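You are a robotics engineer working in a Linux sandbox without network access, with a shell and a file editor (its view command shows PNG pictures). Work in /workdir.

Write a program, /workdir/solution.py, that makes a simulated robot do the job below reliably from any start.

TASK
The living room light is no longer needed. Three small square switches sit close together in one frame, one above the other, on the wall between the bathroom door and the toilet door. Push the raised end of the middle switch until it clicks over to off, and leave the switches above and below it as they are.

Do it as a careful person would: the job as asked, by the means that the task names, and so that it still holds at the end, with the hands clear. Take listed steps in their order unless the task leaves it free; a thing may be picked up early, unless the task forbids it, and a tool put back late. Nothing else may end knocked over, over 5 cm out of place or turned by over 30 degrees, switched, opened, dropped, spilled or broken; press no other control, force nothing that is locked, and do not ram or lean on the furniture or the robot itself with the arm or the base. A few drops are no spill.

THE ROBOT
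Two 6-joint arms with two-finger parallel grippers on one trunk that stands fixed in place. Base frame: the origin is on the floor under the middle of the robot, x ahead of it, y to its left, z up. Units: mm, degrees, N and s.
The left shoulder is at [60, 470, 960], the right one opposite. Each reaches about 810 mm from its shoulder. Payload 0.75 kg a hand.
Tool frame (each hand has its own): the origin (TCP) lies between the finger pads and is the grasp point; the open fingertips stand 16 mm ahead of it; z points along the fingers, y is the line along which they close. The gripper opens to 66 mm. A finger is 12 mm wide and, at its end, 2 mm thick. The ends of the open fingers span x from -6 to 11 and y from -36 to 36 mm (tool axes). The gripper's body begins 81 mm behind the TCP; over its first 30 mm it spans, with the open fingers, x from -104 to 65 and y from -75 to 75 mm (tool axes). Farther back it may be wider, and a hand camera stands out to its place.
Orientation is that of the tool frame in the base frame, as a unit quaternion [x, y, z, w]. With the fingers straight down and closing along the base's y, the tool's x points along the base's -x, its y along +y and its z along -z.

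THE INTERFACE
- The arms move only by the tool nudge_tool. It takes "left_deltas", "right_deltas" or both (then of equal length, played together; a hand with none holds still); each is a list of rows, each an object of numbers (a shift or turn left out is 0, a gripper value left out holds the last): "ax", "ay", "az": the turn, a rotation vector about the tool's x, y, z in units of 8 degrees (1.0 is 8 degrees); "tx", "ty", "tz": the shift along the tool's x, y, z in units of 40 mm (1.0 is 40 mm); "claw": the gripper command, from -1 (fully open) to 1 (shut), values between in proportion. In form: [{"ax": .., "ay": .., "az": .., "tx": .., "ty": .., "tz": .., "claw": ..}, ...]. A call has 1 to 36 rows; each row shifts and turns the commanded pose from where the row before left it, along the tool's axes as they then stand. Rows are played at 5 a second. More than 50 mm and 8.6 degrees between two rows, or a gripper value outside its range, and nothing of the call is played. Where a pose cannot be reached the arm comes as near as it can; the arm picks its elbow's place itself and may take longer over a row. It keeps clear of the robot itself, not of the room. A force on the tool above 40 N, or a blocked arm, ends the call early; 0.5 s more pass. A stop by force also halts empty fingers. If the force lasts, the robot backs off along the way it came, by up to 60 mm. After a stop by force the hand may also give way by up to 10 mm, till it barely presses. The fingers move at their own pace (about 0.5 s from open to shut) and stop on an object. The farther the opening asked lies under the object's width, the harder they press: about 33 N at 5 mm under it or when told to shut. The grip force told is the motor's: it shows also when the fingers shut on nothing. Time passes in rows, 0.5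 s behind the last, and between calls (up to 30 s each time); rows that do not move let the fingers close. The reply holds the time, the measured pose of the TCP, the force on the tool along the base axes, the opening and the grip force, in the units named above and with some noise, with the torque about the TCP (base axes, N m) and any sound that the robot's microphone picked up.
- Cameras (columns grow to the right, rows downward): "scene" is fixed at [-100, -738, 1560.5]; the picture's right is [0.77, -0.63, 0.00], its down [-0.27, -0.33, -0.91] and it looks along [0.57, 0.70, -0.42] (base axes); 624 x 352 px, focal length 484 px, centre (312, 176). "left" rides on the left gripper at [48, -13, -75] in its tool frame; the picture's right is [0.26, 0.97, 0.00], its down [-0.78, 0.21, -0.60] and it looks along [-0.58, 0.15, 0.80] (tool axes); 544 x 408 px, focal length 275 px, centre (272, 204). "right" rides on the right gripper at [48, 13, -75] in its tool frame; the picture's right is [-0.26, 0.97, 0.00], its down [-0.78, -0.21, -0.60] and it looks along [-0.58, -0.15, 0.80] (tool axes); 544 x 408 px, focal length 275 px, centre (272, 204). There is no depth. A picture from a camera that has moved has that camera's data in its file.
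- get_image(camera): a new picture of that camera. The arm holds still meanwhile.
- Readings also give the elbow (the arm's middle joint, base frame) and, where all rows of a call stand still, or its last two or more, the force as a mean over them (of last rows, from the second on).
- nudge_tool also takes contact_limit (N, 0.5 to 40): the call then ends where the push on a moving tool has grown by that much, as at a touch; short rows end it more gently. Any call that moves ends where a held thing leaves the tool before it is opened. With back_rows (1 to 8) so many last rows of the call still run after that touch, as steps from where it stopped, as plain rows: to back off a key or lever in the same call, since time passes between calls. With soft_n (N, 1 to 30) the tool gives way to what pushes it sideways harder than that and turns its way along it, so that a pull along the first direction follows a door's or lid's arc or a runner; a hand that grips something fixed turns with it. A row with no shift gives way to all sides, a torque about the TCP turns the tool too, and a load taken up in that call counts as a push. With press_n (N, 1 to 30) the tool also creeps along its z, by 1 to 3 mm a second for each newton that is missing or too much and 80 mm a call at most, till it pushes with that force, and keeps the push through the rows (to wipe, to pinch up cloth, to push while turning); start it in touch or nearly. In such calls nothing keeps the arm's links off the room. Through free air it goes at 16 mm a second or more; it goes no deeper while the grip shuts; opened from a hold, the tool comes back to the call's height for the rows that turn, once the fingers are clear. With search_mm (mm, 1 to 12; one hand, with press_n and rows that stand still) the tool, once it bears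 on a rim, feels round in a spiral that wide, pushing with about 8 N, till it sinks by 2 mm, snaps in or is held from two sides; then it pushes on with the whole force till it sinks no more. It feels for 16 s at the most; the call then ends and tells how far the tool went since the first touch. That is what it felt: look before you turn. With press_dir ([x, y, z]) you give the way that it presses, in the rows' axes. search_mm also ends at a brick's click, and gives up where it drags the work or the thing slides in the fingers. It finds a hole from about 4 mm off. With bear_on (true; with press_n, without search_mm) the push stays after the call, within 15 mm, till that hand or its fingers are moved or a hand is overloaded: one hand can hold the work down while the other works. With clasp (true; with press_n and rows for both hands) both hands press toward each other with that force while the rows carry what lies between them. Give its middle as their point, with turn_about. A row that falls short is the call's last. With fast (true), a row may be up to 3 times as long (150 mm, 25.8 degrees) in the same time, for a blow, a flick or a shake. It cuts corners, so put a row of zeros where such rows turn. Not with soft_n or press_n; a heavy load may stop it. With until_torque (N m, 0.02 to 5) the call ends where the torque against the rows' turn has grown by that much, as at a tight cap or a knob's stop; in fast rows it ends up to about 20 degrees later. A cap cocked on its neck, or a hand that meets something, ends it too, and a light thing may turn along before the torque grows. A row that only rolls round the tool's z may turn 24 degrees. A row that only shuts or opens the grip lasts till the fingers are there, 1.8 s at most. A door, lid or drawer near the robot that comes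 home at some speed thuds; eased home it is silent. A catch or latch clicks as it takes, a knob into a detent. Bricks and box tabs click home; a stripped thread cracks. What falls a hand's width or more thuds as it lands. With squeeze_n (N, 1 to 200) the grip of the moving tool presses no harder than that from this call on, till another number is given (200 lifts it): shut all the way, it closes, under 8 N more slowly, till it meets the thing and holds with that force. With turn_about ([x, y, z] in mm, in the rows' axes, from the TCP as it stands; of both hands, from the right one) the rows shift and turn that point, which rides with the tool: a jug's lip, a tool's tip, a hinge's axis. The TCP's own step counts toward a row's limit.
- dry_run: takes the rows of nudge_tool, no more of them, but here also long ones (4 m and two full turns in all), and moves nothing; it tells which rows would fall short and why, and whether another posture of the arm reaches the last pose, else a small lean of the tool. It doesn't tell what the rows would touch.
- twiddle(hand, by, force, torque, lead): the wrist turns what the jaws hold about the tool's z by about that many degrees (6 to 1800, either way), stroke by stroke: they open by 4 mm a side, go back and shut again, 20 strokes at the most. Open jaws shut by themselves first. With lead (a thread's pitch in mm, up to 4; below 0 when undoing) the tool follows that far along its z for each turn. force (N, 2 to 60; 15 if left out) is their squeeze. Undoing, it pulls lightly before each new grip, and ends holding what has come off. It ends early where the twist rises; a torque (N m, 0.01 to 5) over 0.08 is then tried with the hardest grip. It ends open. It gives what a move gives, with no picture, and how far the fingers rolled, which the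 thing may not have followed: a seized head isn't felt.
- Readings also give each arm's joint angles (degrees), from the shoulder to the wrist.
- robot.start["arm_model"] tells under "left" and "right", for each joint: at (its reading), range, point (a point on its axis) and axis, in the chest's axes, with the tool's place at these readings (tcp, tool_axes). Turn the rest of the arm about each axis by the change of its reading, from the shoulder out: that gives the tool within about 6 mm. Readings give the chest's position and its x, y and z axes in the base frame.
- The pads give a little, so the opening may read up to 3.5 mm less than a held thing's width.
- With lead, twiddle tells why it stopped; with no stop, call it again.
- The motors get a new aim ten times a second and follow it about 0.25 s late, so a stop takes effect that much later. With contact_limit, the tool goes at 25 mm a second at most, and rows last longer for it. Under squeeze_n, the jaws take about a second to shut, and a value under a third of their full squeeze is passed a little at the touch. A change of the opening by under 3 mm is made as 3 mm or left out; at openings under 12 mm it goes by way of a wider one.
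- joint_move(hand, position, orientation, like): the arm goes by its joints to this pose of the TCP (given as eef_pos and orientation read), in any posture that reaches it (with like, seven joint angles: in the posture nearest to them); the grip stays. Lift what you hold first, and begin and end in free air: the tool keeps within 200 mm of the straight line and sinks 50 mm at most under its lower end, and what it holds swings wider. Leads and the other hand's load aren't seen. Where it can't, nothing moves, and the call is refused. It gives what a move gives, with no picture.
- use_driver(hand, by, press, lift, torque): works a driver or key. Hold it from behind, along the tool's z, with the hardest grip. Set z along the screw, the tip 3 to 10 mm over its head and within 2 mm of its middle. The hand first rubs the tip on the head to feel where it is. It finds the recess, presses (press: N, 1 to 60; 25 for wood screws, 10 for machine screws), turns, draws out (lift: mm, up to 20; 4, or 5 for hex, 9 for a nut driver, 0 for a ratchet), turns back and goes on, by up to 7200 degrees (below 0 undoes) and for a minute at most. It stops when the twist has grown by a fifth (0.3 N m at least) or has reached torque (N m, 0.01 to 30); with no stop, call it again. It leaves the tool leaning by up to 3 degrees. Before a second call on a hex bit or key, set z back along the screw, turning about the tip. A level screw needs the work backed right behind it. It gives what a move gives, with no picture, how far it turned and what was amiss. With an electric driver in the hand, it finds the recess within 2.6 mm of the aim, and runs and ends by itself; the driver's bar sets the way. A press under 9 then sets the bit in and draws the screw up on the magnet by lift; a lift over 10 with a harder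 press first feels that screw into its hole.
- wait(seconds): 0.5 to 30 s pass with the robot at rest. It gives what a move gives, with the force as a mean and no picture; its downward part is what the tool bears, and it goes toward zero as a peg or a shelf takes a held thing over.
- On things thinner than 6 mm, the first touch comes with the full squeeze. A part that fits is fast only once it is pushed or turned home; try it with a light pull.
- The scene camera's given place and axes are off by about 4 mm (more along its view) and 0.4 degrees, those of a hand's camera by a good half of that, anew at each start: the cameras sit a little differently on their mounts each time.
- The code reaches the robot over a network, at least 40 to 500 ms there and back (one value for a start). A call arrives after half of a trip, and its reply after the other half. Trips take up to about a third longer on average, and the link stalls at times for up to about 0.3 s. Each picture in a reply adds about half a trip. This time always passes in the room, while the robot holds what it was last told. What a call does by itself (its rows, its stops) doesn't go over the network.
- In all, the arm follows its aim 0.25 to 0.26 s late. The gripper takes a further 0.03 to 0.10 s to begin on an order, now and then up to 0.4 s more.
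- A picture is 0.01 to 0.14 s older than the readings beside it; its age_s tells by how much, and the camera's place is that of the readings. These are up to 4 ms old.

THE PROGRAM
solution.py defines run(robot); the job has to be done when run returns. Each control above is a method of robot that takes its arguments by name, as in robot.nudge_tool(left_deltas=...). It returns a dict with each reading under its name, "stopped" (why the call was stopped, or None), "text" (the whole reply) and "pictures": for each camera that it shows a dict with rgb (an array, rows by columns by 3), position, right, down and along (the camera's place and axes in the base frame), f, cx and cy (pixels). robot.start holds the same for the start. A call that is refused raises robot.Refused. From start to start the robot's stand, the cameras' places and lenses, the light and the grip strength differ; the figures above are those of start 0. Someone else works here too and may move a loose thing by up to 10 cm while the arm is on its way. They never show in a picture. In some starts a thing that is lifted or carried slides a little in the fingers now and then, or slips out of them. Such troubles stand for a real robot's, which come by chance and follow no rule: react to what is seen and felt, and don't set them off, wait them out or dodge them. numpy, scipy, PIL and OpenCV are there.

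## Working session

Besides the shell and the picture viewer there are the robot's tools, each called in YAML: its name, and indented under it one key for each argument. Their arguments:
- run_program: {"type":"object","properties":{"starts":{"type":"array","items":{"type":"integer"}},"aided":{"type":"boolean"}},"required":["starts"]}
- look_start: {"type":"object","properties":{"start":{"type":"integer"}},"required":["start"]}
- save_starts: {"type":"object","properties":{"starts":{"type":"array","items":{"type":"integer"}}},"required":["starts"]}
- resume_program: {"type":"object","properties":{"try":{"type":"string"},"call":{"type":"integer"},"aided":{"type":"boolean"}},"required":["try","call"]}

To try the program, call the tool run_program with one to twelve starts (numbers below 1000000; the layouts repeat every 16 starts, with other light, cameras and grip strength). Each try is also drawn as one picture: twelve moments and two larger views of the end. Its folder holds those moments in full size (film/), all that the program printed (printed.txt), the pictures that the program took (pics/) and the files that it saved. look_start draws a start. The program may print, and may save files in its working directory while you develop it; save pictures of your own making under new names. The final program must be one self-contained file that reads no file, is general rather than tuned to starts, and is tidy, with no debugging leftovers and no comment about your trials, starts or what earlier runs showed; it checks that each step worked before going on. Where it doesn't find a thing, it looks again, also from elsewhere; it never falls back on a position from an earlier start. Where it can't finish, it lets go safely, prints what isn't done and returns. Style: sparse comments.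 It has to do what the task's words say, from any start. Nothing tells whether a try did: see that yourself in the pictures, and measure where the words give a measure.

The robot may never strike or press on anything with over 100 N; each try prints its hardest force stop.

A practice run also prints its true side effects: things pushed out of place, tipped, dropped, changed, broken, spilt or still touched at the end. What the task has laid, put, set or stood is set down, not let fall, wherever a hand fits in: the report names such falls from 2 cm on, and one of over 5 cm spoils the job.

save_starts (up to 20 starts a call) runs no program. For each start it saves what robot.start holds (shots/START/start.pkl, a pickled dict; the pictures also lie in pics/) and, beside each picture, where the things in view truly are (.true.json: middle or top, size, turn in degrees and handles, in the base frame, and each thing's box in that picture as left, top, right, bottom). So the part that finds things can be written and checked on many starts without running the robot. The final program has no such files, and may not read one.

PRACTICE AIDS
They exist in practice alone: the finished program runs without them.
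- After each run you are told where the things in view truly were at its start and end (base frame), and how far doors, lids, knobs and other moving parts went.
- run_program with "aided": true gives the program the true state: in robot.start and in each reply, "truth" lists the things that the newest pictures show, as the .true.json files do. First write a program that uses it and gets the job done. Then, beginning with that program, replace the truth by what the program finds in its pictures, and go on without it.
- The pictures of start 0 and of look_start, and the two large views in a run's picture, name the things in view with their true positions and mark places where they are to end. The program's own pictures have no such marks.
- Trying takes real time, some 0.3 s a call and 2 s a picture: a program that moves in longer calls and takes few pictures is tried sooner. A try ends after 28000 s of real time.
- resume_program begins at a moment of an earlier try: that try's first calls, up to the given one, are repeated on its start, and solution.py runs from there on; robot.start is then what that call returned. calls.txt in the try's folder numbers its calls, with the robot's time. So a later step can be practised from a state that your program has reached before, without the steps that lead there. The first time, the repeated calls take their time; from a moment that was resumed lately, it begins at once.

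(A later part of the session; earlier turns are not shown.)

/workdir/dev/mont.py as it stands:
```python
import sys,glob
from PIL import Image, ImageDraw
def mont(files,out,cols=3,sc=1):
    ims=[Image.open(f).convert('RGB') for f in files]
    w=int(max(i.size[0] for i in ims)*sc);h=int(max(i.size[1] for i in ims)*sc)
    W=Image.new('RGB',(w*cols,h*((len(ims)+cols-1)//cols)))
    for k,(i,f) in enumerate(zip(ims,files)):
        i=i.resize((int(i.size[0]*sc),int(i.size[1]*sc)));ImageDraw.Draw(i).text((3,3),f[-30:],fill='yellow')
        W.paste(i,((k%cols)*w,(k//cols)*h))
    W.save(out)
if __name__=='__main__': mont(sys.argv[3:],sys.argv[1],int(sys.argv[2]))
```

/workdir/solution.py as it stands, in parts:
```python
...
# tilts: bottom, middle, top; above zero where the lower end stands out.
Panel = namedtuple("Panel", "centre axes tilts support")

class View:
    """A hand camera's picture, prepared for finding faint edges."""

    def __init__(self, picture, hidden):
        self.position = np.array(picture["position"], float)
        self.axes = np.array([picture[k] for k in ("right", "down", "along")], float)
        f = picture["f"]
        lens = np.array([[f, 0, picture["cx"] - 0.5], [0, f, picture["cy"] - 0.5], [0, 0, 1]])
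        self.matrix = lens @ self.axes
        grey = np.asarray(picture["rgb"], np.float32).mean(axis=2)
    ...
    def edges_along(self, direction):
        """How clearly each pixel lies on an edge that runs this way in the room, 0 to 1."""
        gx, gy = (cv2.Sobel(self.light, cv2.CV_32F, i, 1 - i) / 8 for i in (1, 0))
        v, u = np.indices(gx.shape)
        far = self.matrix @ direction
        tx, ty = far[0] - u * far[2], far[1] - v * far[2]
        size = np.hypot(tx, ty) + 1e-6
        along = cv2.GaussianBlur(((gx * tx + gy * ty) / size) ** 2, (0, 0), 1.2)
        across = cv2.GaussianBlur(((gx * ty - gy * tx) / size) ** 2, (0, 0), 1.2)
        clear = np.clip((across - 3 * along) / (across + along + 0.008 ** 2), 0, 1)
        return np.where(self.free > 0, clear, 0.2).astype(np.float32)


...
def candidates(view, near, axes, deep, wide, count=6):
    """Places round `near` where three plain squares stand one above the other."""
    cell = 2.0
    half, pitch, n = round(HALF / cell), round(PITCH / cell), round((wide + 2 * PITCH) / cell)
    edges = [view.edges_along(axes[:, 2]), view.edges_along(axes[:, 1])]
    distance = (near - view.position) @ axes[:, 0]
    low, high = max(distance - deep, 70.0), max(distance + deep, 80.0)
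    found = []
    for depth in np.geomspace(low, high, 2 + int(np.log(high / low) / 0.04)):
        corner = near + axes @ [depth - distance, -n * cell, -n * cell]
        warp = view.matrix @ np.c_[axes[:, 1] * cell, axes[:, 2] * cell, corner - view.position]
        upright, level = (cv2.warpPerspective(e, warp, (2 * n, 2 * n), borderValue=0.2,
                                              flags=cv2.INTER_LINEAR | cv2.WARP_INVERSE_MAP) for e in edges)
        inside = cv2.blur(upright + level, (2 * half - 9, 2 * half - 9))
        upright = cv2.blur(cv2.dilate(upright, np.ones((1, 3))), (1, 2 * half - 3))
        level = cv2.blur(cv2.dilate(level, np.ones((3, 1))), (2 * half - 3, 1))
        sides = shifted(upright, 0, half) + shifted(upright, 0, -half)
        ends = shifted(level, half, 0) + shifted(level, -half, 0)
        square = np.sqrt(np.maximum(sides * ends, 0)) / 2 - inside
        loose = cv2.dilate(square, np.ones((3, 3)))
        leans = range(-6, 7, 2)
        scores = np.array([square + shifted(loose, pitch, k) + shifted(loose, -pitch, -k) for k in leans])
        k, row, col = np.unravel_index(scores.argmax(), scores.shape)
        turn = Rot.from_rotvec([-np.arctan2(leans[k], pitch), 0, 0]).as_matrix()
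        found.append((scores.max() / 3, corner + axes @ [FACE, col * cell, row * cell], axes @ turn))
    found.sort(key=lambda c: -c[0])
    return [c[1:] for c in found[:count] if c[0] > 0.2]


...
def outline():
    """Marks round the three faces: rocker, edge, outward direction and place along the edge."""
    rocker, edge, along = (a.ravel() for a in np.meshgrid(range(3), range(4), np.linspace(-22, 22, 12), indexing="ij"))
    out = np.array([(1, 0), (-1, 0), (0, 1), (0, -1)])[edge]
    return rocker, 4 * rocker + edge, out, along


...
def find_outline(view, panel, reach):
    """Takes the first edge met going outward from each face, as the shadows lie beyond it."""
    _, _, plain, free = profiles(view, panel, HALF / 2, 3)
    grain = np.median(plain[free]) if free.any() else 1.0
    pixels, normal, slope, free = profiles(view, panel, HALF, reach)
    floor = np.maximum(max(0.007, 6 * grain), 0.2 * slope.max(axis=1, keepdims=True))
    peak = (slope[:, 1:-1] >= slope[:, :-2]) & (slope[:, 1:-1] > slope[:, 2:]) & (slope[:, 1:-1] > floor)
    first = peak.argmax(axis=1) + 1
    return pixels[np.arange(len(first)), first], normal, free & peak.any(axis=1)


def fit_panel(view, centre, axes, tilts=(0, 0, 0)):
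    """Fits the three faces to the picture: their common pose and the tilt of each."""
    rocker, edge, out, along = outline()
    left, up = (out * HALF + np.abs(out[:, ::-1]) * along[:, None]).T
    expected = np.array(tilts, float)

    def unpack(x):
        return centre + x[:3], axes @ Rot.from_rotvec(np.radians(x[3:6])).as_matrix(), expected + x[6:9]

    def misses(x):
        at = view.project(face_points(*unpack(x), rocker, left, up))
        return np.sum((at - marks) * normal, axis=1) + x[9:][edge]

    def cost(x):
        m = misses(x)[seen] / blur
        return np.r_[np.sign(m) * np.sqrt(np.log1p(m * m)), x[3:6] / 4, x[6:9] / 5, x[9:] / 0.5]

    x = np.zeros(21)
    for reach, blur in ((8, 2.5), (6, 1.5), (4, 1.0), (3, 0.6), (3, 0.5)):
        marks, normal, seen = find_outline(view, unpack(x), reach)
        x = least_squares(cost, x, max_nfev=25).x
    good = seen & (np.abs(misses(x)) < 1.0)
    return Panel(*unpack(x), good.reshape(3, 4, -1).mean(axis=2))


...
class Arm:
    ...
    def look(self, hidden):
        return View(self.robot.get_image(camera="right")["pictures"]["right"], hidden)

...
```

run_program:
  starts: [2]
  aided: true

```text
start 2: the program ran to its end; ended at 46 s after 29 calls; force stops 2, the hardest at 40 N; side effects: none; picture: runs/004_start2/film.png
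truly, at the start (base frame, mm): living room light switch middle [564.0, 5.0, 1142.0], turned to 4.5 degrees (shut -4.0, open 4.0)
truly, at the end (base frame, mm): living room light switch middle [564.0, 5.0, 1142.0], turned to -4.5 degrees (shut -4.0, open 4.0); toilet fan switch middle [564.0, 5.0, 1071.0], turned to -4.5 degrees (shut -4.0, open 4.0); toilet room light switch middle [564.0, 5.0, 1213.0], turned to 4.5 degrees (shut -4.0, open 4.0)
truly, parts that move: living room light switch turns from -4 (shut) to 4 (open) degrees: 4.5 at the start, -4.5 to 4.5 on the way, -4.5 at the end; toilet fan switch turns from -4 (shut) to 4 (open) degrees: -4.5 at the start, -4.5 to -4.5 on the way, -4.5 at the end; toilet room light switch turns from -4 (shut) to 4 (open) degrees: 4.5 at the start, 4.5 to 4.5 on the way, 4.5 at the end
 [-0.482, 0.532, -0.512, 0.471]
right_force: [-20.7, -26.2, -3.7]
right_torque: [-0.06, -0.13, -0.35]
right_opening: 0.0
right_grip_force: 20.8
right_joint angles: [57.2, 47.8, 0.0, 41.8, -87.8, 62.5, -0.9]
right_elbow: [202.1, -248.9, 1117.0]
right joints allow a turn about the tool's z of: [170.0, -170.0]
chest position: [-0.1, 0.1, 960.0]
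chest axes: [[1.0, 0.0, 0.0001], [0.0, 1.0, 0.0001], [-0.0001, -0.0001, 1.0]]
heard: click
  move [ 566.5  -17.3 1118.8] [-3.1  2.8 -5.8] [-23.9 -29.   -5.1] None {'time_s': 32.6}
-2 left [-1.6 -2.5  0.8] F [-8.4 -5.1 -2.4] -4.5
  move [ 568.5  -17.5 1118.7] [-5.5  4.9 -6.4] [ 7.5 11.9  3.5] stopped in row 1 (right hand): the force on the tool passed its limit at 40 N (the readings are from after the stop); the commanded pose is now the measured one {'time_s': 33.8, 'stops so far': '1, the hardest at 40 N'}
-4 left [-1.1 -4.3  1.5] F [23.  35.8  6.2] -4.5
  move [ 570.4  -17.6 1118.7] [-7.2  4.9 -6.4] [-14.2 -19.6  -5.4] None {'time_s': 34.7, 'stops so far': '1, the hardest at 40 N'}
-6 left [-1.3 -4.2  1.5] F [ 1.3  4.3 -2.7] -4.5
  move [ 572.4  -17.8 1118.6] [-9.2  5.3 -6.2] [-12.  -11.3  -3.2] None {'time_s': 36.2, 'stops so far': '1, the hardest at 40 N'}
-8 left [-1.3 -4.5  1.4] F [ 3.5 12.6 -0.5] -4.5
  move [ 574.4  -18.  1118.5] [-11.4   6.   -5.3] [-22.7 -26.8  -7.5] None {'time_s': 37.2, 'stops so far': '1, the hardest at 40 N'}
-10 left [-1.  -5.   0.7] F [-7.2 -2.9 -4.8] -4.5
  move [ 576.4  -18.1 1118.5] [-13.4   7.1  -3.7] [10.  15.3  4.5] stopped in row 1 (right hand): the force on the tool passed its limit at 40 N (the readings are from after the stop); the commanded pose is now the measured one {'time_s': 38.4, 'stops so far': '2, the hardest at 40 N'}
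-12 left [-0.8 -6.1 -0.9] F [25.5 39.2  7.2] -4.5
  move [ 578.4  -18.3 1118.4] [-15.4   7.4  -3.5] [-17.9 -24.1  -6.8] None {'time_s': 39.5, 'stops so far': '2, the hardest at 40 N'}
-14 left [-0.8 -6.2 -0.9] F [-2.4 -0.2 -4.1] -4.5
  move [ 580.4  -18.5 1118.3] [-17.6   8.1  -1.6] [-22.6 -27.8  -7.8] None {'time_s': 40.7, 'stops so far': '2, the hardest at 40 N'}
-16 left [-0.5 -6.7 -2.7] F [-7.1 -3.9 -5.1] -4.5
  move [ 530.6  -14.2 1119.9] [-10.6  10.4 -20.7] [15.8 27.1  1. ] None {'time_s': 43.1, 'stops so far': '2, the hardest at 40 N'}
  move [ 467.7  -65.  1135.8] [-10.5   9.1 -10.6] [ 8.3 15.6 -0.7] None {'time_s': 45.0, 'stops so far': '2, the hardest at 40 N'}
panel [ 589.   -25.5 1134.6] [ 1.1  2.1 -4.4] [-3.9 -4.1  4.7] [ 66.7 100.   95.8]
```

```bash
cd /workdir; head -32 runs/004_start2/printed.txt; python dev/mont.py /tmp/m.png 3 $(ls runs/004_start2/pics/*_right.png | tail -n +2)
```

```text
  move [ 320. -270. 1125.] [ 0.2 -2.   1.1] [-0.8  1.5  5. ] None {'time_s': 4.6}
panel [ 603.2  -33.6 1117.1] [ 0.2  2.5 -6.3] [-5.1  2.4  6.5] [43.8 93.8 89.6]
  move [ 394.9 -104.  1125.7] [-1.  -2.1 -3.7] [ -6.8 -10.9  -2. ] None {'time_s': 10.5}
panel [ 593.9  -29.7 1131.2] [ 0.9  1.8 -5.4] [-4.5  4.5  4.5] [100. 100. 100.]
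  move [ 476.2  -71.8 1134.1] [-1.   1.3 -3. ] [-10.1 -11.9  -4.1] None {'time_s': 14.6}
panel [ 589.3  -24.5 1135.8] [ 1.4  1.8 -5. ] [-4.3  4.5  4.7] [100.   85.4  95.8]
  move [ 498.4  -16.2 1122. ] [-0.5  2.3 -5.3] [ -9.1 -22.1  -2.7] None {'time_s': 18.3}
panel [ 583.6  -21.6 1125.9] [ 0.7  3.3 -3.8] [-3.8  2.   5.7] [93.8 68.8 91.7]
miss [65.3 -1.6 -3.2]
  move [ 523.3  -18.5 1116.3] [-2.8  1.3 -4.7] [-12.8 -21.4  -3.5] None {'time_s': 21.7}
panel [ 583.4  -20.6 1127.8] [ 0.8  3.5 -3.7] [-4.2  5.6  4.2] [85.4 56.2 81.2]
miss [40.7  1.3  3. ]
  move [ 549.2  -18.7 1117.3] [-2.7  0.2 -5. ] [-15.5 -23.9  -2.7] None {'time_s': 25.0}
panel [ 583.7  -18.9 1129.6] [ 0.9  3.5 -3.4] [-3.7  5.1  4.1] [60.4 45.8 60.4]
miss [15.   2.6  2.4]
  move [ 558.5  -16.6 1119. ] [-1.4  0.8 -5.8] [-17.4 -24.6  -4.8] None {'time_s': 29.2}
6 left [ 4.7 -0.8  0.9] F [-1.9 -0.7 -2.1] 4.5
  move [ 561.5  -16.8 1118.9] [-1.3  1.5 -5.5] [-19.3 -25.8  -4.5] None {'time_s': 30.2}
3 left [ 1.6 -1.4  0.5] F [-3.8 -1.9 -1.8] 4.2
  move [ 564.5  -17.1 1118.9] [-1.3  1.7 -6. ] [-20.7 -26.2  -3.7] None {'time_s': 31.2, 'heard': 'click'}
0 left [-1.4 -1.5  0.8] F [-5.2 -2.3 -1. ] -4.5
time_s: 31.2
left_eef_pos: [300.4, 469.8, 1158.1]
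left_orientation: [-0.002, 1.0, -0.001, -0.003]
left_force: [1.4, 0.6, 2.6]
left_torque: [-0.01, 0.0, 0.02]
left_opening: 66.0
left_grip_force: 0.1
left_joint angles: [0.0, -19.3, 0.0, 90.8, 0.1, 108.8, 0.1]
left_elbow: [17.0, 469.8, 1262.9]
right_eef_pos: [563.2, -15.4, 1112.9]
right_orientation: [-0.482, 0.532, -0.512, 0.471]
```

View /tmp/m.png

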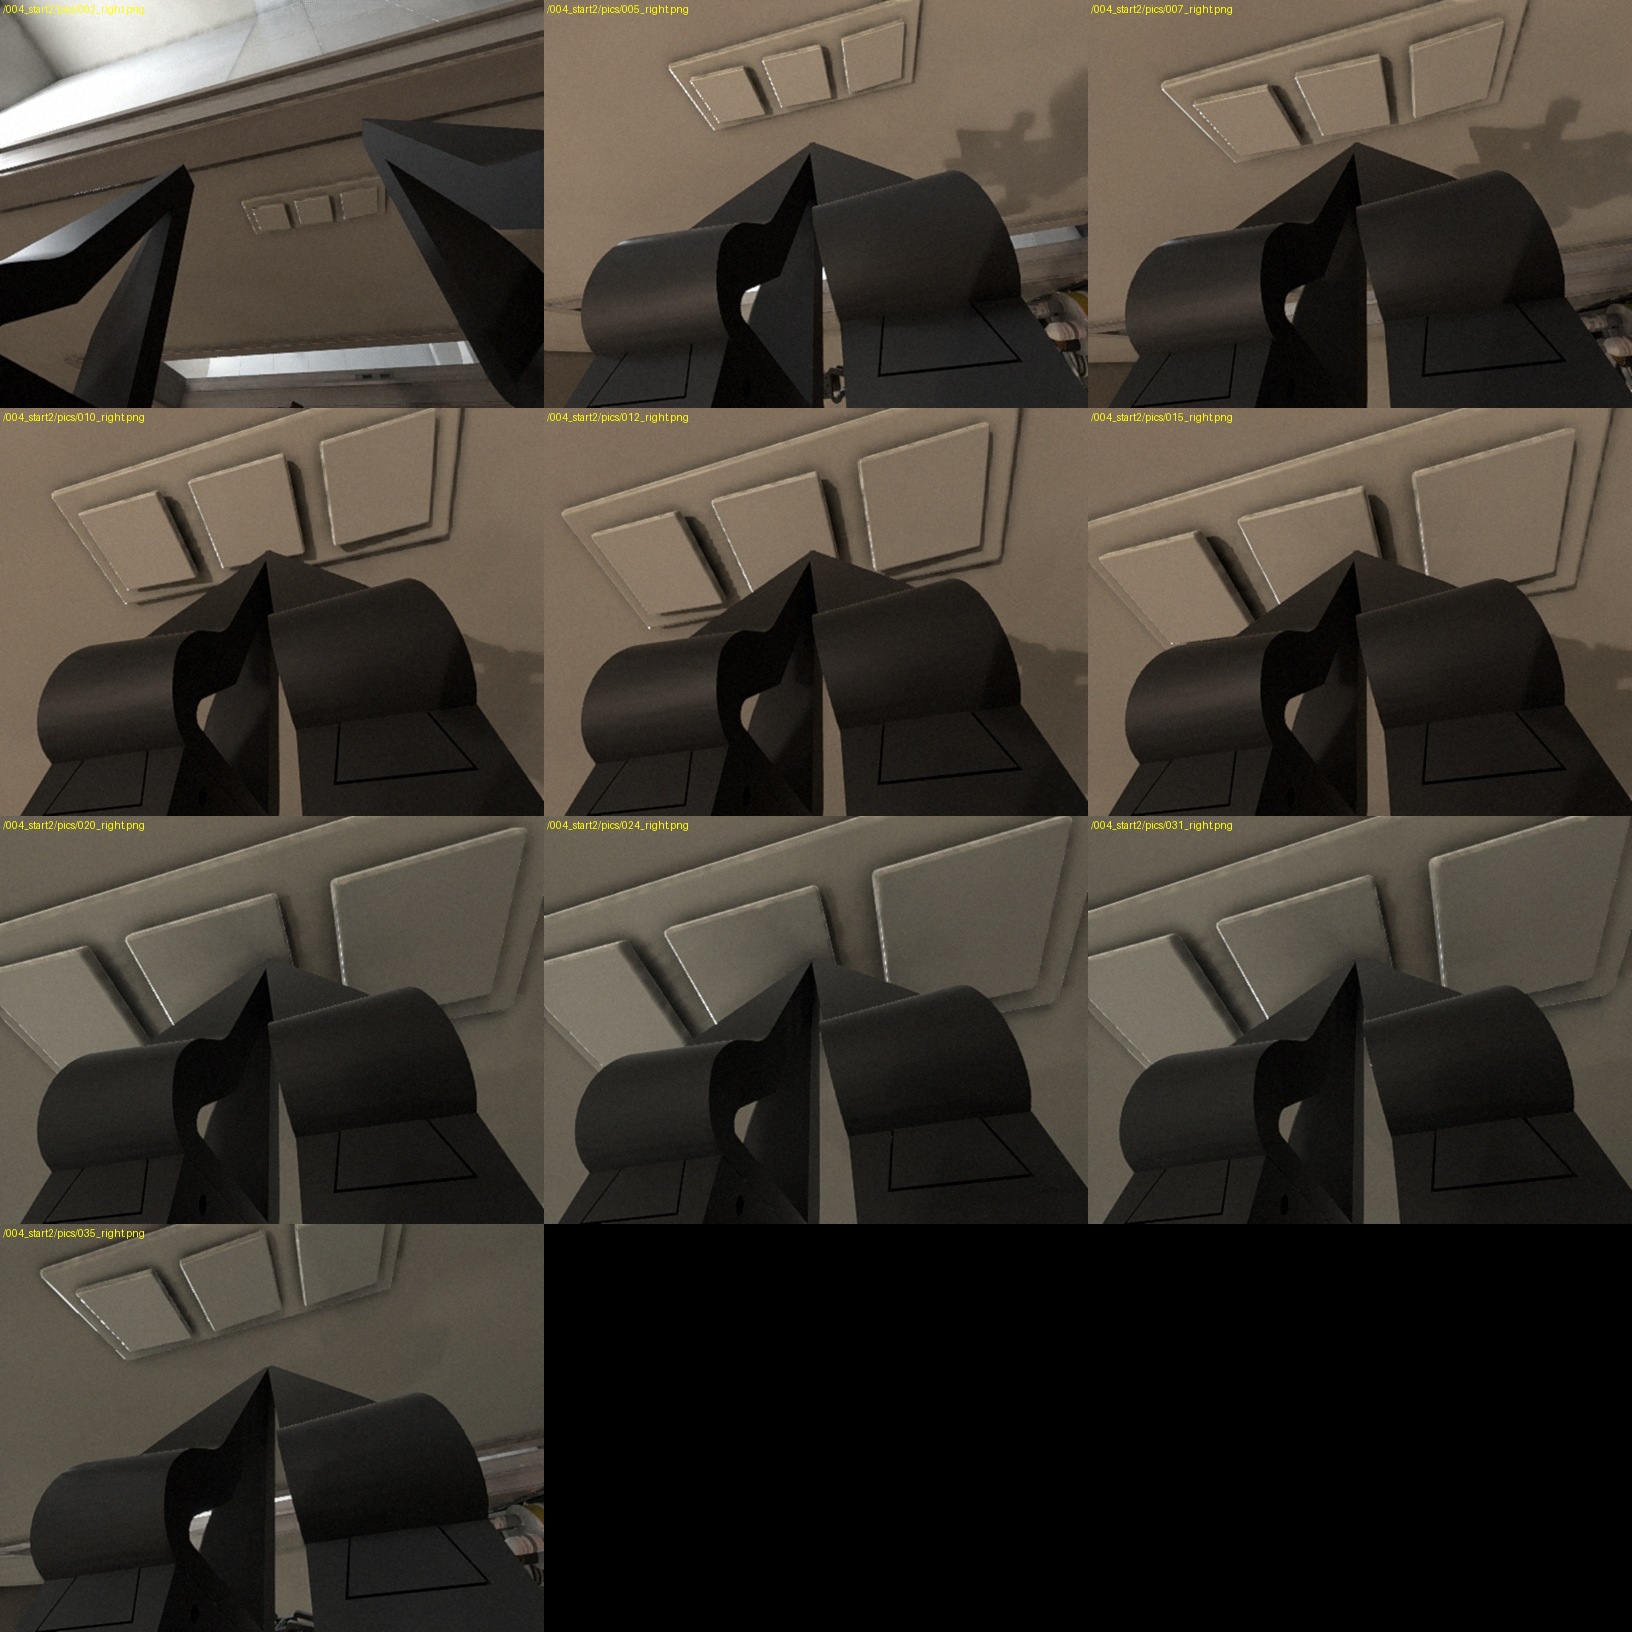

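```bash
cd /workdir; cat > dev/main.py <<'E'
"""Switches off the middle one of three wall switches with the shut fingers of the right hand.

The arm's readings can be centimetres off, so every aim is taken from the hand camera.
"""
from collections import namedtuple

import cv2
import numpy as np
from scipy.ndimage import map_coordinates
from scipy.optimize import least_squares
from scipy.spatial.transform import Rotation as Rot

# A three-gang rocker switch, in mm. Its axes: into the wall, left, up.
PITCH = 71.0
HALF = 26.3
FACE = 3.5
LEVER = 17.0

# What the fingers hide in the hand camera's picture.
OPEN_FINGERS = [[(0, 258), (55, 250), (180, 155), (200, 185), (175, 408), (0, 408)],
                [(345, 108), (544, 112), (544, 408), (470, 408), (350, 160)]]
SHUT_FINGERS = [[(0, 270), (55, 232), (130, 220), (262, 131), (280, 131), (380, 166),
                 (440, 148), (490, 185), (544, 340), (544, 408), (0, 408)]]
FINGERTIP = np.array([8.0, 0.0, 16.0])

CLEAR_X = 320.0
LOOKOUTS = [(-280, 1125), (-130, 1125), (-280, 1255), (-280, 995), (-280, 1385), (0, 1160)]
YAW = 22.0
MAX_PUSH = 25.0

# Rockers count from the bottom; a tilt is above zero where the lower end stands out.
# support is the share of each face's four edges that the picture shows.
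Panel = namedtuple("Panel", "centre axes tilts support")


class Unfinished(Exception):
    pass


class View:
    """A hand camera's picture, prepared for finding faint edges."""

    def __init__(self, picture, hidden):
        self.position = np.array(picture["position"], float)
        f = picture["f"]
        lens = np.array([[f, 0, picture["cx"] - 0.5], [0, f, picture["cy"] - 0.5], [0, 0, 1]])
        self.matrix = lens @ np.array([picture[k] for k in ("right", "down", "along")], float)
        grey = np.asarray(picture["rgb"], np.float32).mean(axis=2)
        self.light = cv2.GaussianBlur(np.log(grey + 8), (0, 0), 0.8)
        self.free = np.zeros(grey.shape, np.float32)
        self.free[2:-2, 2:-2] = 1
        cv2.fillPoly(self.free, [np.array(p, np.int32) for p in hidden], 0)

    def project(self, points):
        q = (points - self.position) @ self.matrix.T
        return q[..., :2] / np.maximum(q[..., 2:], 1e-3)

    def edges_along(self, direction):
        """How clearly each pixel lies on an edge that runs this way in the room, 0 to 1."""
        gx, gy = (cv2.Sobel(self.light, cv2.CV_32F, i, 1 - i) / 8 for i in (1, 0))
        v, u = np.indices(gx.shape)
        far = self.matrix @ direction
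        tx, ty = far[0] - u * far[2], far[1] - v * far[2]
        size = np.hypot(tx, ty) + 1e-6
        along = cv2.GaussianBlur(((gx * tx + gy * ty) / size) ** 2, (0, 0), 1.2)
        across = cv2.GaussianBlur(((gx * ty - gy * tx) / size) ** 2, (0, 0), 1.2)
        clear = np.clip((across - 3 * along) / (across + along + 0.008 ** 2), 0, 1)
        return np.where(self.free > 0, clear, 0.2).astype(np.float32)


def sample(image, pixels):
    return map_coordinates(image, [pixels[..., 1], pixels[..., 0]], order=1)


def shifted(image, rows, columns):
    return np.roll(image, (-rows, -columns), axis=(0, 1))


def turned(axes, about, degrees):
    return axes @ Rot.from_euler(about, degrees, degrees=True).as_matrix()


def candidates(view, near, axes, deep, wide):
    """Places round `near` where three plain squares stand one above the other."""
    cell = 2.0
    half, pitch = round(HALF / cell), round(PITCH / cell)
    rim = pitch + half + 4
    n = round(wide / cell) + rim
    leans = range(-6, 7, 2)
    edges = [view.edges_along(axes[:, 2]), view.edges_along(axes[:, 1])]
    distance = (near - view.position) @ axes[:, 0]
    low, high = max(distance - deep, 60.0), max(distance + deep, 70.0)
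    found = []
    for depth in np.geomspace(low, high, 2 + int(np.log(high / low) / 0.04)):
        corner = near + axes @ [depth - distance, -n * cell, -n * cell]
        warp = view.matrix @ np.c_[axes[:, 1] * cell, axes[:, 2] * cell, corner - view.position]
        upright, level = (cv2.warpPerspective(e, warp, (2 * n, 2 * n), borderValue=0.2,
                                              flags=cv2.INTER_LINEAR | cv2.WARP_INVERSE_MAP) for e in edges)
        inside = cv2.blur(upright + level, (2 * half - 9, 2 * half - 9))
        upright = cv2.blur(cv2.dilate(upright, np.ones((1, 3))), (1, 2 * half - 3))
        level = cv2.blur(cv2.dilate(level, np.ones((3, 1))), (2 * half - 3, 1))
        sides = shifted(upright, 0, half) + shifted(upright, 0, -half)
        ends = shifted(level, half, 0) + shifted(level, -half, 0)
        square = np.sqrt(np.maximum(sides * ends, 0)) / 2 - inside
        loose = cv2.dilate(square, np.ones((3, 3)))
        scores = np.array([square + shifted(loose, pitch, k) + shifted(loose, -pitch, -k) for k in leans])
        scores = scores[:, rim:-rim, rim:-rim] / 3
        k, row, column = np.unravel_index(scores.argmax(), scores.shape)
        found.append((scores.max(), corner + axes @ [FACE, (column + rim) * cell, (row + rim) * cell],
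                      turned(axes, "x", -np.degrees(np.arctan2(leans[k], pitch)))))
    found.sort(key=lambda c: -c[0])
    return [c[1:] for c in found[:5] if c[0] > 0.2]


def face_points(centre, axes, tilts, rocker, left, up):
    angle = np.radians(tilts)[rocker]
    local = np.broadcast_arrays(up * np.sin(angle) - FACE * np.cos(angle), left,
                                up * np.cos(angle) + FACE * np.sin(angle) + (rocker - 1) * PITCH)
    return centre + np.stack(local, axis=-1) @ axes.T


def outline():
    """Marks round the three faces: rocker, edge, outward direction and place along the edge."""
    rocker, edge, along = np.meshgrid(range(3), range(4), np.linspace(-22, 22, 12), indexing="ij")
    out = np.array([(1, 0), (-1, 0), (0, 1), (0, -1)])[edge.ravel()]
    return rocker.ravel(), (4 * rocker + edge).ravel(), out, along.ravel()


def profiles(view, pose, middle, reach):
    """Brightness slopes along short lines that lead outward, `middle` mm from each face's centre."""
    rocker, _, out, along = outline()
    outward = middle + np.linspace(-reach, reach, 61)[:, None]
    sideways = along[:, None, None] * middle / HALF + np.linspace(-2, 2, 7)
    dy, dz = out.T[:, :, None, None]
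    grid = view.project(face_points(*pose, rocker[:, None, None],
                                    dy * outward + abs(dz) * sideways, dz * outward + abs(dy) * sideways))
    tangent = grid[:, 30, -1] - grid[:, 30, 0]
    normal = tangent[:, ::-1] * [1, -1] / (np.linalg.norm(tangent, axis=1, keepdims=True) + 1e-9)
    step = np.abs(np.sum((grid[:, 31, 3] - grid[:, 30, 3]) * normal, axis=1)) + 1e-9
    slope = np.abs(np.gradient(sample(view.light, grid).mean(axis=2), axis=1)) / step[:, None]
    return grid[:, :, 3], normal, slope, sample(view.free, grid).min(axis=(1, 2)) > 0.99


def find_outline(view, pose, reach):
    """Takes the first edge met going outward from each face, as the shadows lie beyond it."""
    _, _, plain, free = profiles(view, pose, HALF / 2, 3)
    grain = np.median(plain[free]) if free.any() else 1.0
    pixels, normal, slope, free = profiles(view, pose, HALF, reach)
    floor = np.maximum(max(0.007, 6 * grain), 0.2 * slope.max(axis=1, keepdims=True))
    inner = slope[:, 1:-1]
    peak = (inner >= slope[:, :-2]) & (inner > slope[:, 2:]) & (inner > floor)
    return pixels[np.arange(len(peak)), peak.argmax(axis=1) + 1], normal, free & peak.any(axis=1)


def fit_panel(view, centre, axes):
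    """Fits the three faces to the picture: their common pose and the tilt of each."""
    rocker, edge, out, along = outline()
    left, up = (out * HALF + np.abs(out[:, ::-1]) * along[:, None]).T

    def pose(x):
        return centre + x[:3], turned(axes, "xyz", x[3:6]), x[6:9]

    def misses(x):
        # Each edge has an offset of its own, since its bevel may be lit or in shade.
        at = view.project(face_points(*pose(x), rocker, left, up))
        return np.sum((at - marks) * normal, axis=1) + x[9:][edge]

    def cost(x):
        m = misses(x)[seen] / blur
        return np.r_[np.sign(m) * np.sqrt(np.log1p(m * m)), x[3:6] / 4, x[6:9] / 5, x[9:] / 0.5]

    x = np.zeros(21)
    for reach, blur in ((8, 2.5), (6, 1.5), (4, 1.0), (3, 0.6), (3, 0.5)):
        marks, normal, seen = find_outline(view, pose(x), reach)
        x = least_squares(cost, x, max_nfev=25).x
    good = seen & (np.abs(misses(x)) < 1.0)
    return Panel(*pose(x), good.reshape(3, 4, -1).mean(axis=2))


def find_panel(view, near, axes, deep, wide):
    panels = [fit_panel(view, *c) for c in [(near, axes)] + candidates(view, near, axes, deep, wide)]
    return max(panels, key=lambda p: p.support.mean())


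def shown(panel, rockers, share):
    """Whether so many rockers show that share of their outline."""
    return np.sum(panel.support.mean(axis=1) >= share) >= rockers


def find_fingertip(view, arm):
    """Where the camera sees the shut fingers' dark point, in the tool frame."""
    expected = view.project(arm.position + arm.axes @ FINGERTIP)
    spots = expected + np.stack(np.meshgrid(np.arange(-20, 21), np.arange(-20, 21)), axis=-1).reshape(-1, 2)
    contrast = []
    for flank in ((-1, 0.65), (1, 0.38)):
        line = spots[:, None] + np.arange(4, 36, 2)[:, None] * flank
        contrast.append(np.mean(sample(view.light, line - [0, 1.5]) - sample(view.light, line + [0, 1.5]), axis=1))
    score = np.min(contrast, axis=0)
    if score.max() < 0.15:
        return FINGERTIP
    ray = arm.axes.T @ np.linalg.solve(view.matrix, np.r_[spots[score.argmax()], 1])
    eye = arm.axes.T @ (view.position - arm.position)
    return eye + ray * (FINGERTIP[2] - eye[2]) / ray[2]


class Arm:
    """The right arm. `aim` is its commanded position, which the soft joints trail."""

    def __init__(self, robot):
        self.robot = robot
        self.tip = FINGERTIP
        self.clicked = False
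        self.note(robot.start)
        self.aim, self.aim_axes = self.position, self.axes

    def note(self, reply):
        self.position = np.array(reply["right_eef_pos"], float)
        self.axes = Rot.from_quat(reply["right_orientation"]).as_matrix()
        self.force = np.array(reply["right_force"], float)
        self.opening = reply["right_opening"]
        self.clicked |= "click" in str(reply.get("heard", ""))

    def fingertip(self):
        return self.position + self.axes @ self.tip

    def move(self, position, axes=None, step=30.0, claw=None):
        """Goes there in a straight line; tells whether it arrived."""
        axes = self.aim_axes if axes is None else axes
        turn = Rot.from_matrix(self.aim_axes.T @ axes).as_rotvec(degrees=True)
        shift = position - self.aim
        n = int(np.clip(np.ceil(max(np.linalg.norm(shift) / step, np.linalg.norm(turn) / 6.5)), 1, 35))
        rows = []
        for i in range(n):
            frame = self.aim_axes @ Rot.from_rotvec(turn * i / n, degrees=True).as_matrix()
            values = np.r_[frame.T @ shift / 40, turn / 8] / n
            rows.append(dict(zip(("tx", "ty", "tz", "ax", "ay", "az"), values.tolist())))
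        if claw is not None:
            rows.append({"claw": claw})
        reply = self.robot.nudge_tool(right_deltas=rows)
        self.note(reply)
        print('  move', position, self.position - position, self.force, reply['stopped'], reply.get('heard', ''), [t['now'] for t in reply.get('truth', [])][:1])  #D
        arrived = (not reply["stopped"] and np.linalg.norm(self.position - position) < 45
                   and Rot.from_matrix(self.axes.T @ axes).magnitude() < np.radians(8))
        self.aim, self.aim_axes = (position, axes) if arrived else (self.position, self.axes)
        return arrived

    def look(self):
        picture = self.robot.get_image(camera="right")["pictures"]["right"]
        return View(picture, SHUT_FINGERS if self.opening < 10 else OPEN_FINGERS)


def facing(wall, yaw):
    """Tool axes that point at the wall, with the camera to the right of the fingers."""
    return turned(wall, "z", yaw) @ np.array([[0, 0, 1], [-1, 0, 0], [0, -1, 0]])


def search(arm):
    """Finds the switches while the hand stays well back from the wall."""
    ahead = np.eye(3)
    for y, z in LOOKOUTS:
        lookout = np.array([CLEAR_X, y, z])
        if not arm.move(lookout, facing(ahead, 0), claw=-1.0):
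            continue
        view = arm.look()
        guesses = (find_panel(view, lookout + [290, 220, 0], turned(ahead, "z", yaw), 220, 350)
                   for yaw in (0, -14, 14))
        guess = next((g for g in guesses if shown(g, 2, 0.65)), None)
        if guess is None:
            continue
        show('guess', guess)  #D
        # A finger may have hidden a rocker, so look again with all three in the open.
        axes = facing(guess.axes, YAW)
        arm.move(guess.centre - axes[:, 2] * (guess.centre[0] - CLEAR_X) / axes[0, 2], axes, claw=1.0)
        view = arm.look()
        panel = find_panel(view, guess.centre, guess.axes, 60, 100)
        show('confirm', panel)  #D
        if arm.opening < 10 and shown(panel, 3, 0.6):
            arm.tip = find_fingertip(view, arm)
            print('tip', arm.tip)  #D
            return panel
    raise Unfinished("the three switches were not found")


def inspect(arm, panel):
    """Looks from close by and from the side until the tilt of each rocker is plain."""
    for distance, yaw in ((125, YAW), (150, YAW + 10), (115, YAW - 10), (180, YAW)):
        axes = facing(panel.axes, yaw)
        arm.move(panel.centre - distance * axes[:, 2], axes)
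        seen = find_panel(arm.look(), panel.centre, panel.axes, 30, 35)
        show('inspect', seen)  #D
        if shown(seen, 3, 0.5):
            panel = seen
            if np.all(np.abs(seen.tilts) > 2.5) and seen.support[1, :2].mean() >= 0.4:
                return panel
    raise Unfinished("it could not be seen which way the switches stand")


def line_up(arm, panel):
    """Steers the fingertip to just before the middle rocker's raised end; gives that spot, or None."""
    tilts, axes = panel.tilts, facing(panel.axes, YAW)
    lag = np.zeros(3)

    def advance(gap):
        spot = face_points(panel.centre, panel.axes, tilts, 1, 0.0, -np.sign(tilts[1]) * LEVER)
        arrived = arm.move(spot - gap * axes[:, 2] - axes @ arm.tip + lag, axes, step=gap / 3)
        return spot if arrived else None

    # Each correction rides on a step forward, because joints that reverse let the hand sag.
    for gap in (70, 42, 20):
        if advance(gap) is None:
            return None
        lag = arm.aim - arm.position
        seen = find_panel(arm.look(), panel.centre, panel.axes, 15, 20)
        show('track', seen)  #D
        if not shown(seen, 3, 0.2) or seen.support.mean() < 0.3:
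            return None
        panel = seen
    spot = advance(8)
    if spot is None:
        return None
    _, aside, above = panel.axes.T @ (arm.fingertip() - spot)
    print('standoff', panel.axes.T @ (arm.fingertip() - spot))  #D
    return spot if abs(aside) < 12 and abs(above) < 5 else None


def push(arm, spot, wall):
    """Pushes in small steps until the click, and no farther than a rocker can go."""
    inward = wall[:, 0]
    resting = arm.force
    arm.clicked = False
    for _ in range(16):
        moved = arm.move(arm.aim + 2.0 * inward)
        depth, aside, above = wall.T @ (arm.fingertip() - spot)
        print('push', np.array([depth, aside, above]), (resting - arm.force) @ inward)  #D
        astray = abs(aside) > 18 or abs(above) > 9
        if arm.clicked or not moved or astray or depth > 12 or (resting - arm.force) @ inward > MAX_PUSH:
            return


def back_off(arm, wall):
    # The lift makes up for the sag, which would carry the fingers toward the switch below.
    arm.move(arm.aim + wall @ [-18, 0, 10], step=6)
    print('backed', arm.fingertip())  #D
    arm.move(arm.aim + wall @ [-45, -15, 0])


def switch_off(arm):
    panel = inspect(arm, search(arm))
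    before = np.sign(panel.tilts)
    for _ in range(4):
        spot = line_up(arm, panel)
        if spot is not None:
            push(arm, spot, panel.axes)
        print('at', arm.fingertip())  #D
        back_off(arm, panel.axes)
        panel = inspect(arm, panel)
        changed = np.sign(panel.tilts) != before
        if changed[0] or changed[2]:
            raise Unfinished("a neighbouring switch no longer stands as it did")
        if changed[1]:
            return
    raise Unfinished("the middle switch did not go over")


def run(robot):
    np.set_printoptions(precision=1, suppress=True, linewidth=200)  #D
    arm = Arm(robot)
    try:
        switch_off(arm)
        print("Done: the middle switch went over to off and the other two stand as before.")
    except (Unfinished, robot.Refused) as reason:
        heard = " A click was heard." if arm.clicked else ""
        print(f"Not done: {reason}.{heard}")
    if arm.aim[0] > CLEAR_X + 1:
        arm.move(arm.aim - arm.aim_axes[:, 2] * min(arm.aim[0] - CLEAR_X, 150))
def show(name, p):  #D
    print(name, p.centre, Rot.from_matrix(p.axes).as_rotvec(degrees=True), p.tilts, (p.support.mean(1) * 100).round(), p.support[1])  #D
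E
cp dev/main.py solution.py; python -c "import solution"
```

```text
(no output)
```

run_program:
  starts: [2,4,0]
  aided: true

```text
start 2: the program ran to its end; ended at 41 s after 22 calls; force stops 0; side effects: none; picture: runs/005_start2/film.png
truly, at the start (base frame, mm): living room light switch middle [564.0, 5.0, 1142.0], turned to 4.5 degrees (shut -4.0, open 4.0)
truly, at the end (base frame, mm): living room light switch middle [564.0, 5.0, 1142.0], turned to -4.5 degrees (shut -4.0, open 4.0); toilet fan switch middle [564.0, 5.0, 1071.0], turned to -4.5 degrees (shut -4.0, open 4.0); toilet room light switch middle [564.0, 5.0, 1213.0], turned to 4.5 degrees (shut -4.0, open 4.0)
truly, parts that move: living room light switch turns from -4 (shut) to 4 (open) degrees: 4.5 at the start, -4.5 to 4.5 on the way, -4.5 at the end; toilet fan switch turns from -4 (shut) to 4 (open) degrees: -4.5 at the start, -4.5 to -4.5 on the way, -4.5 at the end; toilet room light switch turns from -4 (shut) to 4 (open) degrees: 4.5 at the start, 4.5 to 4.5 on the way, 4.5 at the end
  move [ 320. -280. 1125.] [-0.3 -0.7  1. ] [-2.8  1.6  5. ] None  [4.5]
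guess [ 601.6  -37.3 1116.8] [-0.4  2.4 -1. ] [-3.5  2.4  5.3] [58. 92. 90.] [1.  0.9 0.8 1. ]
  move [ 320.  -145.3 1129.6] [ 0.4 -3.1 -2.5] [ -3.4 -11.2  -3. ] None  [4.5]
confirm [ 598.3  -32.9 1124.7] [ 0.6  1.7 -5.8] [-4.4  4.7  4.4] [100. 100. 100.] [1. 1. 1. 1.]
tip [ 8.4  1.6 16. ]
  move [ 478.3  -67.7 1127.8] [-7.  -1.  -4.1] [ -9.6 -12.4  -3.8] None  [4.5]
inspect [ 589.   -25.5 1134.1] [ 1.2  1.9 -5.1] [-4.4  4.1  4.8] [100.  79. 100.] [0.2 1.  1.  1. ]
  move [ 499.2  -41.7 1121.5] [-3.2  0.7 -4.1] [-10.2 -13.8  -1.9] None  [4.5]
track [ 587.6  -23.8 1134.9] [ 1.2  2.3 -4.7] [-4.5  4.5  4.7] [88. 77. 90.] [0.7 1.  1.  0.4]
  move [ 527.6  -32.6 1125.8] [-2.2 -0.2 -4.1] [-11.7 -13.8  -2.5] None  [4.5]
track [ 586.4  -22.  1136.1] [ 1.4  2.  -4.5] [-4.5  4.6  4.4] [90. 60. 92.] [0.  1.  1.  0.4]
  move [ 546.6  -23.5 1126.4] [-1.  -0.2 -5.9] [-13.8 -16.   -1.4] None  [4.5]
track [ 586.2  -20.6 1136.9] [ 1.4  2.2 -4.1] [-4.6  4.8  4.4] [77. 60. 77.] [0.  1.  0.9 0.5]
  move [ 556.6  -18.7 1128.8] [-1.1  0.3 -5.6] [-14.2 -15.5  -3. ] None  [4.5]
standoff [-7.6 -2.5  0.4]
  move [ 558.6  -18.9 1128.7] [-0.1  0.6 -6.1] [-13.8 -16.2  -2.4] None  [4.5]
push [-4.6 -2.3 -0.1] -0.439662262174111
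  move [ 560.5  -19.  1128.6] [-0.   0.2 -5.3] [-13.8 -16.6  -1.8] None  [4.5]
push [-2.5 -2.6  0.7] -0.45445043234471383
  move [ 562.5  -19.2 1128.6] [-1.3  1.8 -5.4] [-17.3 -17.9  -2.6] None  [2.8]
push [-2.  -1.1  0.6] 2.8860695081785472
  move [ 564.5  -19.4 1128.5] [-1.1  2.2 -5.6] [-19.9 -19.7  -2.7] None click [-4.5]
push [ 0.2 -0.7  0.3] 5.310486018933357
at [ 581.1  -20.6 1120.7]
  move [ 546.9  -18.  1139.1] [  6.2   6.3 -26.8] [14.6 17.8 -1.6] None  [-4.5]
backed [ 570.7  -15.1 1109.9]
  move [ 500.8  -29.  1140.4] [  5.7   5.5 -24.4] [11.8 15.9  0.5] None  [-4.5]
  move [ 469.5  -61.8 1137.2] [  2.6   7.4 -19. ] [11.  15.2  0.4] None  [-4.5]
inspect [ 588.6  -25.7 1133.8] [ 1.   2.2 -4.7] [-4.1 -4.1  4.7] [100. 100. 100.] [1. 1. 1. 1.]
Done: the middle switch went over to off and the other two stand as before.
  move [ 326.5 -105.2 1141. ] [  4.9   8.4 -10.9] [ 6.1 14.6 -0.7] None  [-4.5]

start 4: the program ran to its end; ended at 38 s after 24 calls; force stops 0; side effects: none; picture: runs/005_start4/film.png
truly, at the start (base frame, mm): living room light switch middle [514.0, 5.0, 1142.0], turned to 4.5 degrees (shut -4.0, open 4.0)
truly, at the end (base frame, mm): living room light switch middle [514.0, 5.0, 1142.0], turned to -4.5 degrees (shut -4.0, open 4.0); toilet fan switch middle [514.0, 5.0, 1071.0], turned to -4.5 degrees (shut -4.0, open 4.0); toilet room light switch middle [514.0, 5.0, 1213.0], turned to 4.5 degrees (shut -4.0, open 4.0)
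truly, parts that move: living room light switch turns from -4 (shut) to 4 (open) degrees: 4.5 at the start, -4.5 to 4.5 on the way, -4.5 at the end; toilet fan switch turns from -4 (shut) to 4 (open) degrees: -4.5 at the start, -4.5 to -4.5 on the way, -4.5 at the end; toilet room light switch turns from -4 (shut) to 4 (open) degrees: 4.5 at the start, 4.5 to 4.5 on the way, 4.5 at the end
  move [ 320. -280. 1125.] [-1.3 -1.3  2.4] [-1.   0.2  5.3] None  [4.5]
guess [ 483.5   37.7 1154. ] [4.4 1.1 0.4] [-2.9  1.9  8.6] [83. 85. 92.] [1.  0.8 0.7 1. ]
  move [ 320.   -29.6 1152.1] [ 0.1 -1.4 -3.1] [ -3.1 -12.2  -2.1] None  [4.5]
confirm [ 491.    32.1 1134.9] [3.  2.4 3.4] [-4.6  4.7  4.6] [ 67. 100.  94.] [1. 1. 1. 1.]
tip [ 6.4  1.4 16. ]
  move [ 378.1  -21.5 1137. ] [-2.6 -1.  -3.9] [ -6.3 -11.9  -0.5] None  [4.5]
inspect [ 491.1   26.4 1134.6] [2.9 2.5 3.4] [-4.5  4.4  4.9] [ 87. 100. 100.] [1. 1. 1. 1.]
  move [ 405.2   -4.3 1121.6] [-1.6 -1.4 -3.6] [ -7.6 -12.4  -0.9] None  [4.5]
track [ 493.1   23.4 1134.6] [2.8 2.6 3.4] [-4.4  4.5  4.8] [85. 88. 98.] [0.9 0.8 1.  0.8]
  move [ 434.1    6.1 1124.8] [-1.9 -0.6 -3.3] [ -7.4 -14.   -1.5] None  [4.5]
track [ 493.    21.1 1136. ] [3.  2.1 3.2] [-4.1  4.4  4.5] [83. 69. 90.] [0.1 0.9 1.  0.8]
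  move [ 454.4   12.6 1125.3] [-2.   0.3 -3. ] [-10.  -13.4  -1.6] None  [4.5]
track [ 494.    20.4 1137. ] [2.8 2.5 3.6] [-4.8  4.7  4.8] [79. 54. 77.] [0.  0.9 0.9 0.3]
  move [ 466.1   16.  1125.8] [-2.4  0.5 -2.5] [ -9.5 -14.2  -2.3] None  [4.5]
standoff [-7.9 -2.7  0.5]
  move [ 468.1   16.1 1125.7] [-1.8  0.2 -2.5] [ -9.7 -14.9  -1.5] None  [4.5]
push [-5.3 -3.1  0.6] 0.27506989164590073
  move [ 470.1   16.2 1125.7] [-1.9  0.2 -3.4] [-10.5 -13.7  -1. ] None  [4.5]
push [-3.3 -3.2 -0.3] 1.021407030493399
  move [ 472.1   16.3 1125.6] [-1.6  0.6 -3.2] [ -9.5 -14.7  -1.3] None  [4.5]
push [-1.  -2.8 -0.1] 0.07189314062015467
  move [ 474.1   16.4 1125.5] [-2.5  0.9 -3.1] [-13.1 -16.7  -2. ] None  [4.3]
push [ 0.1 -2.5 -0.1] 3.753608392697834
  move [ 476.1   16.6 1125.4] [-4.   2.2 -2.7] [-14.3 -16.3  -1.1] None  [2.7]
push [ 0.7 -0.9  0.1] 4.96381354609295
  move [ 478.1   16.7 1125.3] [-4.   2.4 -3.4] [-14.7 -16.6  -2.6] None click [-4.5]
push [ 2.7 -0.8 -0.6] 5.318225697850106
at [ 491.2   20.2 1119.8]
  move [ 460.6   15.1 1136. ] [  4.4   7.4 -23.3] [11.1 16.1 -2.8] None  [-4.5]
backed [ 482.1   23.6 1110.3]
  move [ 416.6   -2.6 1137.2] [  4.4   7.2 -21.2] [ 7.9 15.3 -0.9] None  [-4.5]
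  move [ 378.2  -27.3 1137. ] [  3.5   7.7 -17.4] [ 7.  15.4 -0.4] None  [-4.5]
inspect [ 491.8   24.9 1134.7] [2.8 2.6 3.3] [-4.1 -4.1  4.6] [100. 100. 100.] [1. 1. 1. 1.]
Done: the middle switch went over to off and the other two stand as before.
  move [ 325.7  -52.3 1138.1] [  2.8   6.6 -13.6] [ 4.7 14.7 -1.2] None  [-4.5]

start 0: the program ran to its end; ended at 39 s after 23 calls; force stops 0; side effects: none; picture: runs/005_start0/film.png
truly, at the start (base frame, mm): living room light switch middle [614.0, -45.0, 1142.0], turned to 4.5 degrees (shut -4.0, open 4.0)
truly, at the end (base frame, mm): living room light switch middle [614.0, -45.0, 1142.0], turned to -4.5 degrees (shut -4.0, open 4.0); toilet fan switch middle [614.0, -45.0, 1071.0], turned to -4.5 degrees (shut -4.0, open 4.0); toilet room light switch middle [614.0, -45.0, 1213.0], turned to 4.5 degrees (shut -4.0, open 4.0)
truly, parts that move: living room light switch turns from -4 (shut) to 4 (open) degrees: 4.5 at the start, -4.5 to 4.5 on the way, -4.5 at the end; toilet fan switch turns from -4 (shut) to 4 (open) degrees: -4.5 at the start, -4.5 to -4.5 on the way, -4.5 at the end; toilet room light switch turns from -4 (shut) to 4 (open) degrees: 4.5 at the start, 4.5 to 4.5 on the way, 4.5 at the end
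  move [ 320. -280. 1125.] [-1.8 -0.6  3. ] [-0.9 -0.7  6.1] None  [4.5]
guess [ 602.4  -18.4 1170.8] [ 5.4 -0.8 -0.2] [-7.6  2.7  4.9] [79. 92. 98.] [0.7 1.  1.  1. ]
  move [ 320.  -130.8 1155.9] [-2.6 -0.7 -3.3] [ -4.6 -11.9  -3.1] None  [4.5]
confirm [ 603.   -18.5 1144. ] [4.8 0.9 2.4] [-5.1  5.   4.9] [ 73. 100. 100.] [1. 1. 1. 1.]
tip [ 8.7 -2.7 16. ]
  move [ 489.1  -70.  1141.7] [-2.4 -0.6 -3.2] [-10.7 -10.9  -2. ] None  [4.5]
inspect [ 602.1  -29.5 1140.1] [3.9 2.3 1.8] [-4.9  4.5  4.7] [ 71. 100. 100.] [1. 1. 1. 1.]
  move [ 514.3  -55.1 1122.5] [-2.9 -0.4 -2.1] [-11.9 -13.4  -2.3] None  [4.5]
track [ 603.6  -31.8 1140.2] [3.8 2.4 1.6] [-4.6  4.6  4.7] [79. 85. 96.] [1.  1.  1.  0.4]
  move [ 544.2  -45.7 1124.5] [-3.1  0.9 -2.3] [-13.3 -13.8  -1.4] None  [4.5]
track [ 603.4  -33.  1141.2] [4.  2.  1.7] [-4.5  4.8  4.3] [79. 73. 92.] [0.2 1.  1.  0.7]
  move [ 564.6  -39.3 1125.4] [-2.7  2.  -3.5] [-14.9 -13.7  -1.9] None  [4.5]
track [ 604.1  -33.3 1141.9] [3.8 2.3 2. ] [-5.1  4.8  4.7] [77. 65. 71.] [0.  1.  1.  0.6]
  move [ 575.8  -35.9 1127.2] [-2.1  0.9 -3.6] [-16.  -14.4  -1.4] None  [4.5]
standoff [-6.8 -4.   0. ]
  move [ 577.7  -35.9 1127.2] [-2.5  1.1 -3.4] [-15.2 -14.1  -1.7] None  [4.5]
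push [-5.3 -3.9  0.3] -0.820349628537653
  move [ 579.7  -35.8 1127.1] [-3.   1.3 -3. ] [-14.6 -13.6  -1.2] None  [4.5]
push [-3.8 -3.6  0.6] -1.4161371577511963
  move [ 581.7  -35.8 1127. ] [-2.5  2.3 -3.2] [-18.6 -14.6  -1.8] None  [4.0]
push [-1.3 -2.7  0.3] 2.5874761875537806
  move [ 583.7  -35.7 1126.9] [-4.3  2.3 -3.1] [-16.3 -13.1  -0.5] None  [3.4]
push [-1.1 -2.6  0.3] 0.2929408094998898
  move [ 585.7  -35.6 1126.8] [-4.  2. -3.] [-23.6 -17.6  -3.1] None click [-4.5]
push [ 1.2 -2.9  0.4] 7.626823296766409
at [ 600.   -35.2 1125.7]
  move [ 568.2  -36.9 1137.5] [  5.8   6.1 -26.2] [16.3 16.9 -2.3] None  [-4.5]
backed [ 592.3  -32.4 1112.8]
  move [ 523.7  -53.3 1138.3] [  5.3   8.4 -22.4] [14.8 15.5 -0.6] None  [-4.5]
  move [ 487.7  -80.  1141.5] [  3.9   6.4 -18.6] [12.4 14.6 -0.5] None  [-4.5]
inspect [ 603.3  -30.9 1141.1] [4.  2.2 1.7] [-4.2 -4.2  4.6] [100. 100.  98.] [1. 1. 1. 1.]
Done: the middle switch went over to off and the other two stand as before.
  move [ 350.4 -140.5 1143.1] [ 3.2  6.8 -9.5] [ 7.6 13.5 -0.4] None  [-4.5]
```

```bash
cd /workdir; python - <<'E'
s=open('dev/main.py').read()
s=s.replace("arm.move(arm.aim + wall @ [-18, 0, 10], step=6)","arm.move(arm.aim + wall @ [-20, 0, 18], step=6)")
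open('dev/main.py','w').write(s)
t=s.replace("    arm.move(arm.aim + wall @ [-20, 0, 18], step=6)\n","""    t0 = arm.fingertip()
    for _ in range(5):
        arm.move(arm.aim + wall @ [-4, 0, 3.6], step=6)
        print('BACK', wall.T @ (arm.fingertip() - t0))
""")
t=t.replace("    for _ in range(16):","    COUNT.append(1)\n    for _ in range(16 if len(COUNT) > 1 else 1):").replace("class Unfinished","COUNT = []\nclass Unfinished")
t=t.replace("        switch_off(arm)\n","        switch_off(arm)\n        print('SECOND ROUND')\n        arm.move(arm.aim - arm.aim_axes[:, 2] * 100)\n        switch_off(arm)\n")
t=t.replace("        print('  move'","        if 0: print('  move'").replace("        show('track'","        if 0: show('track'")
open('solution.py','w').write(t)
E
```

```text
(no output)
```

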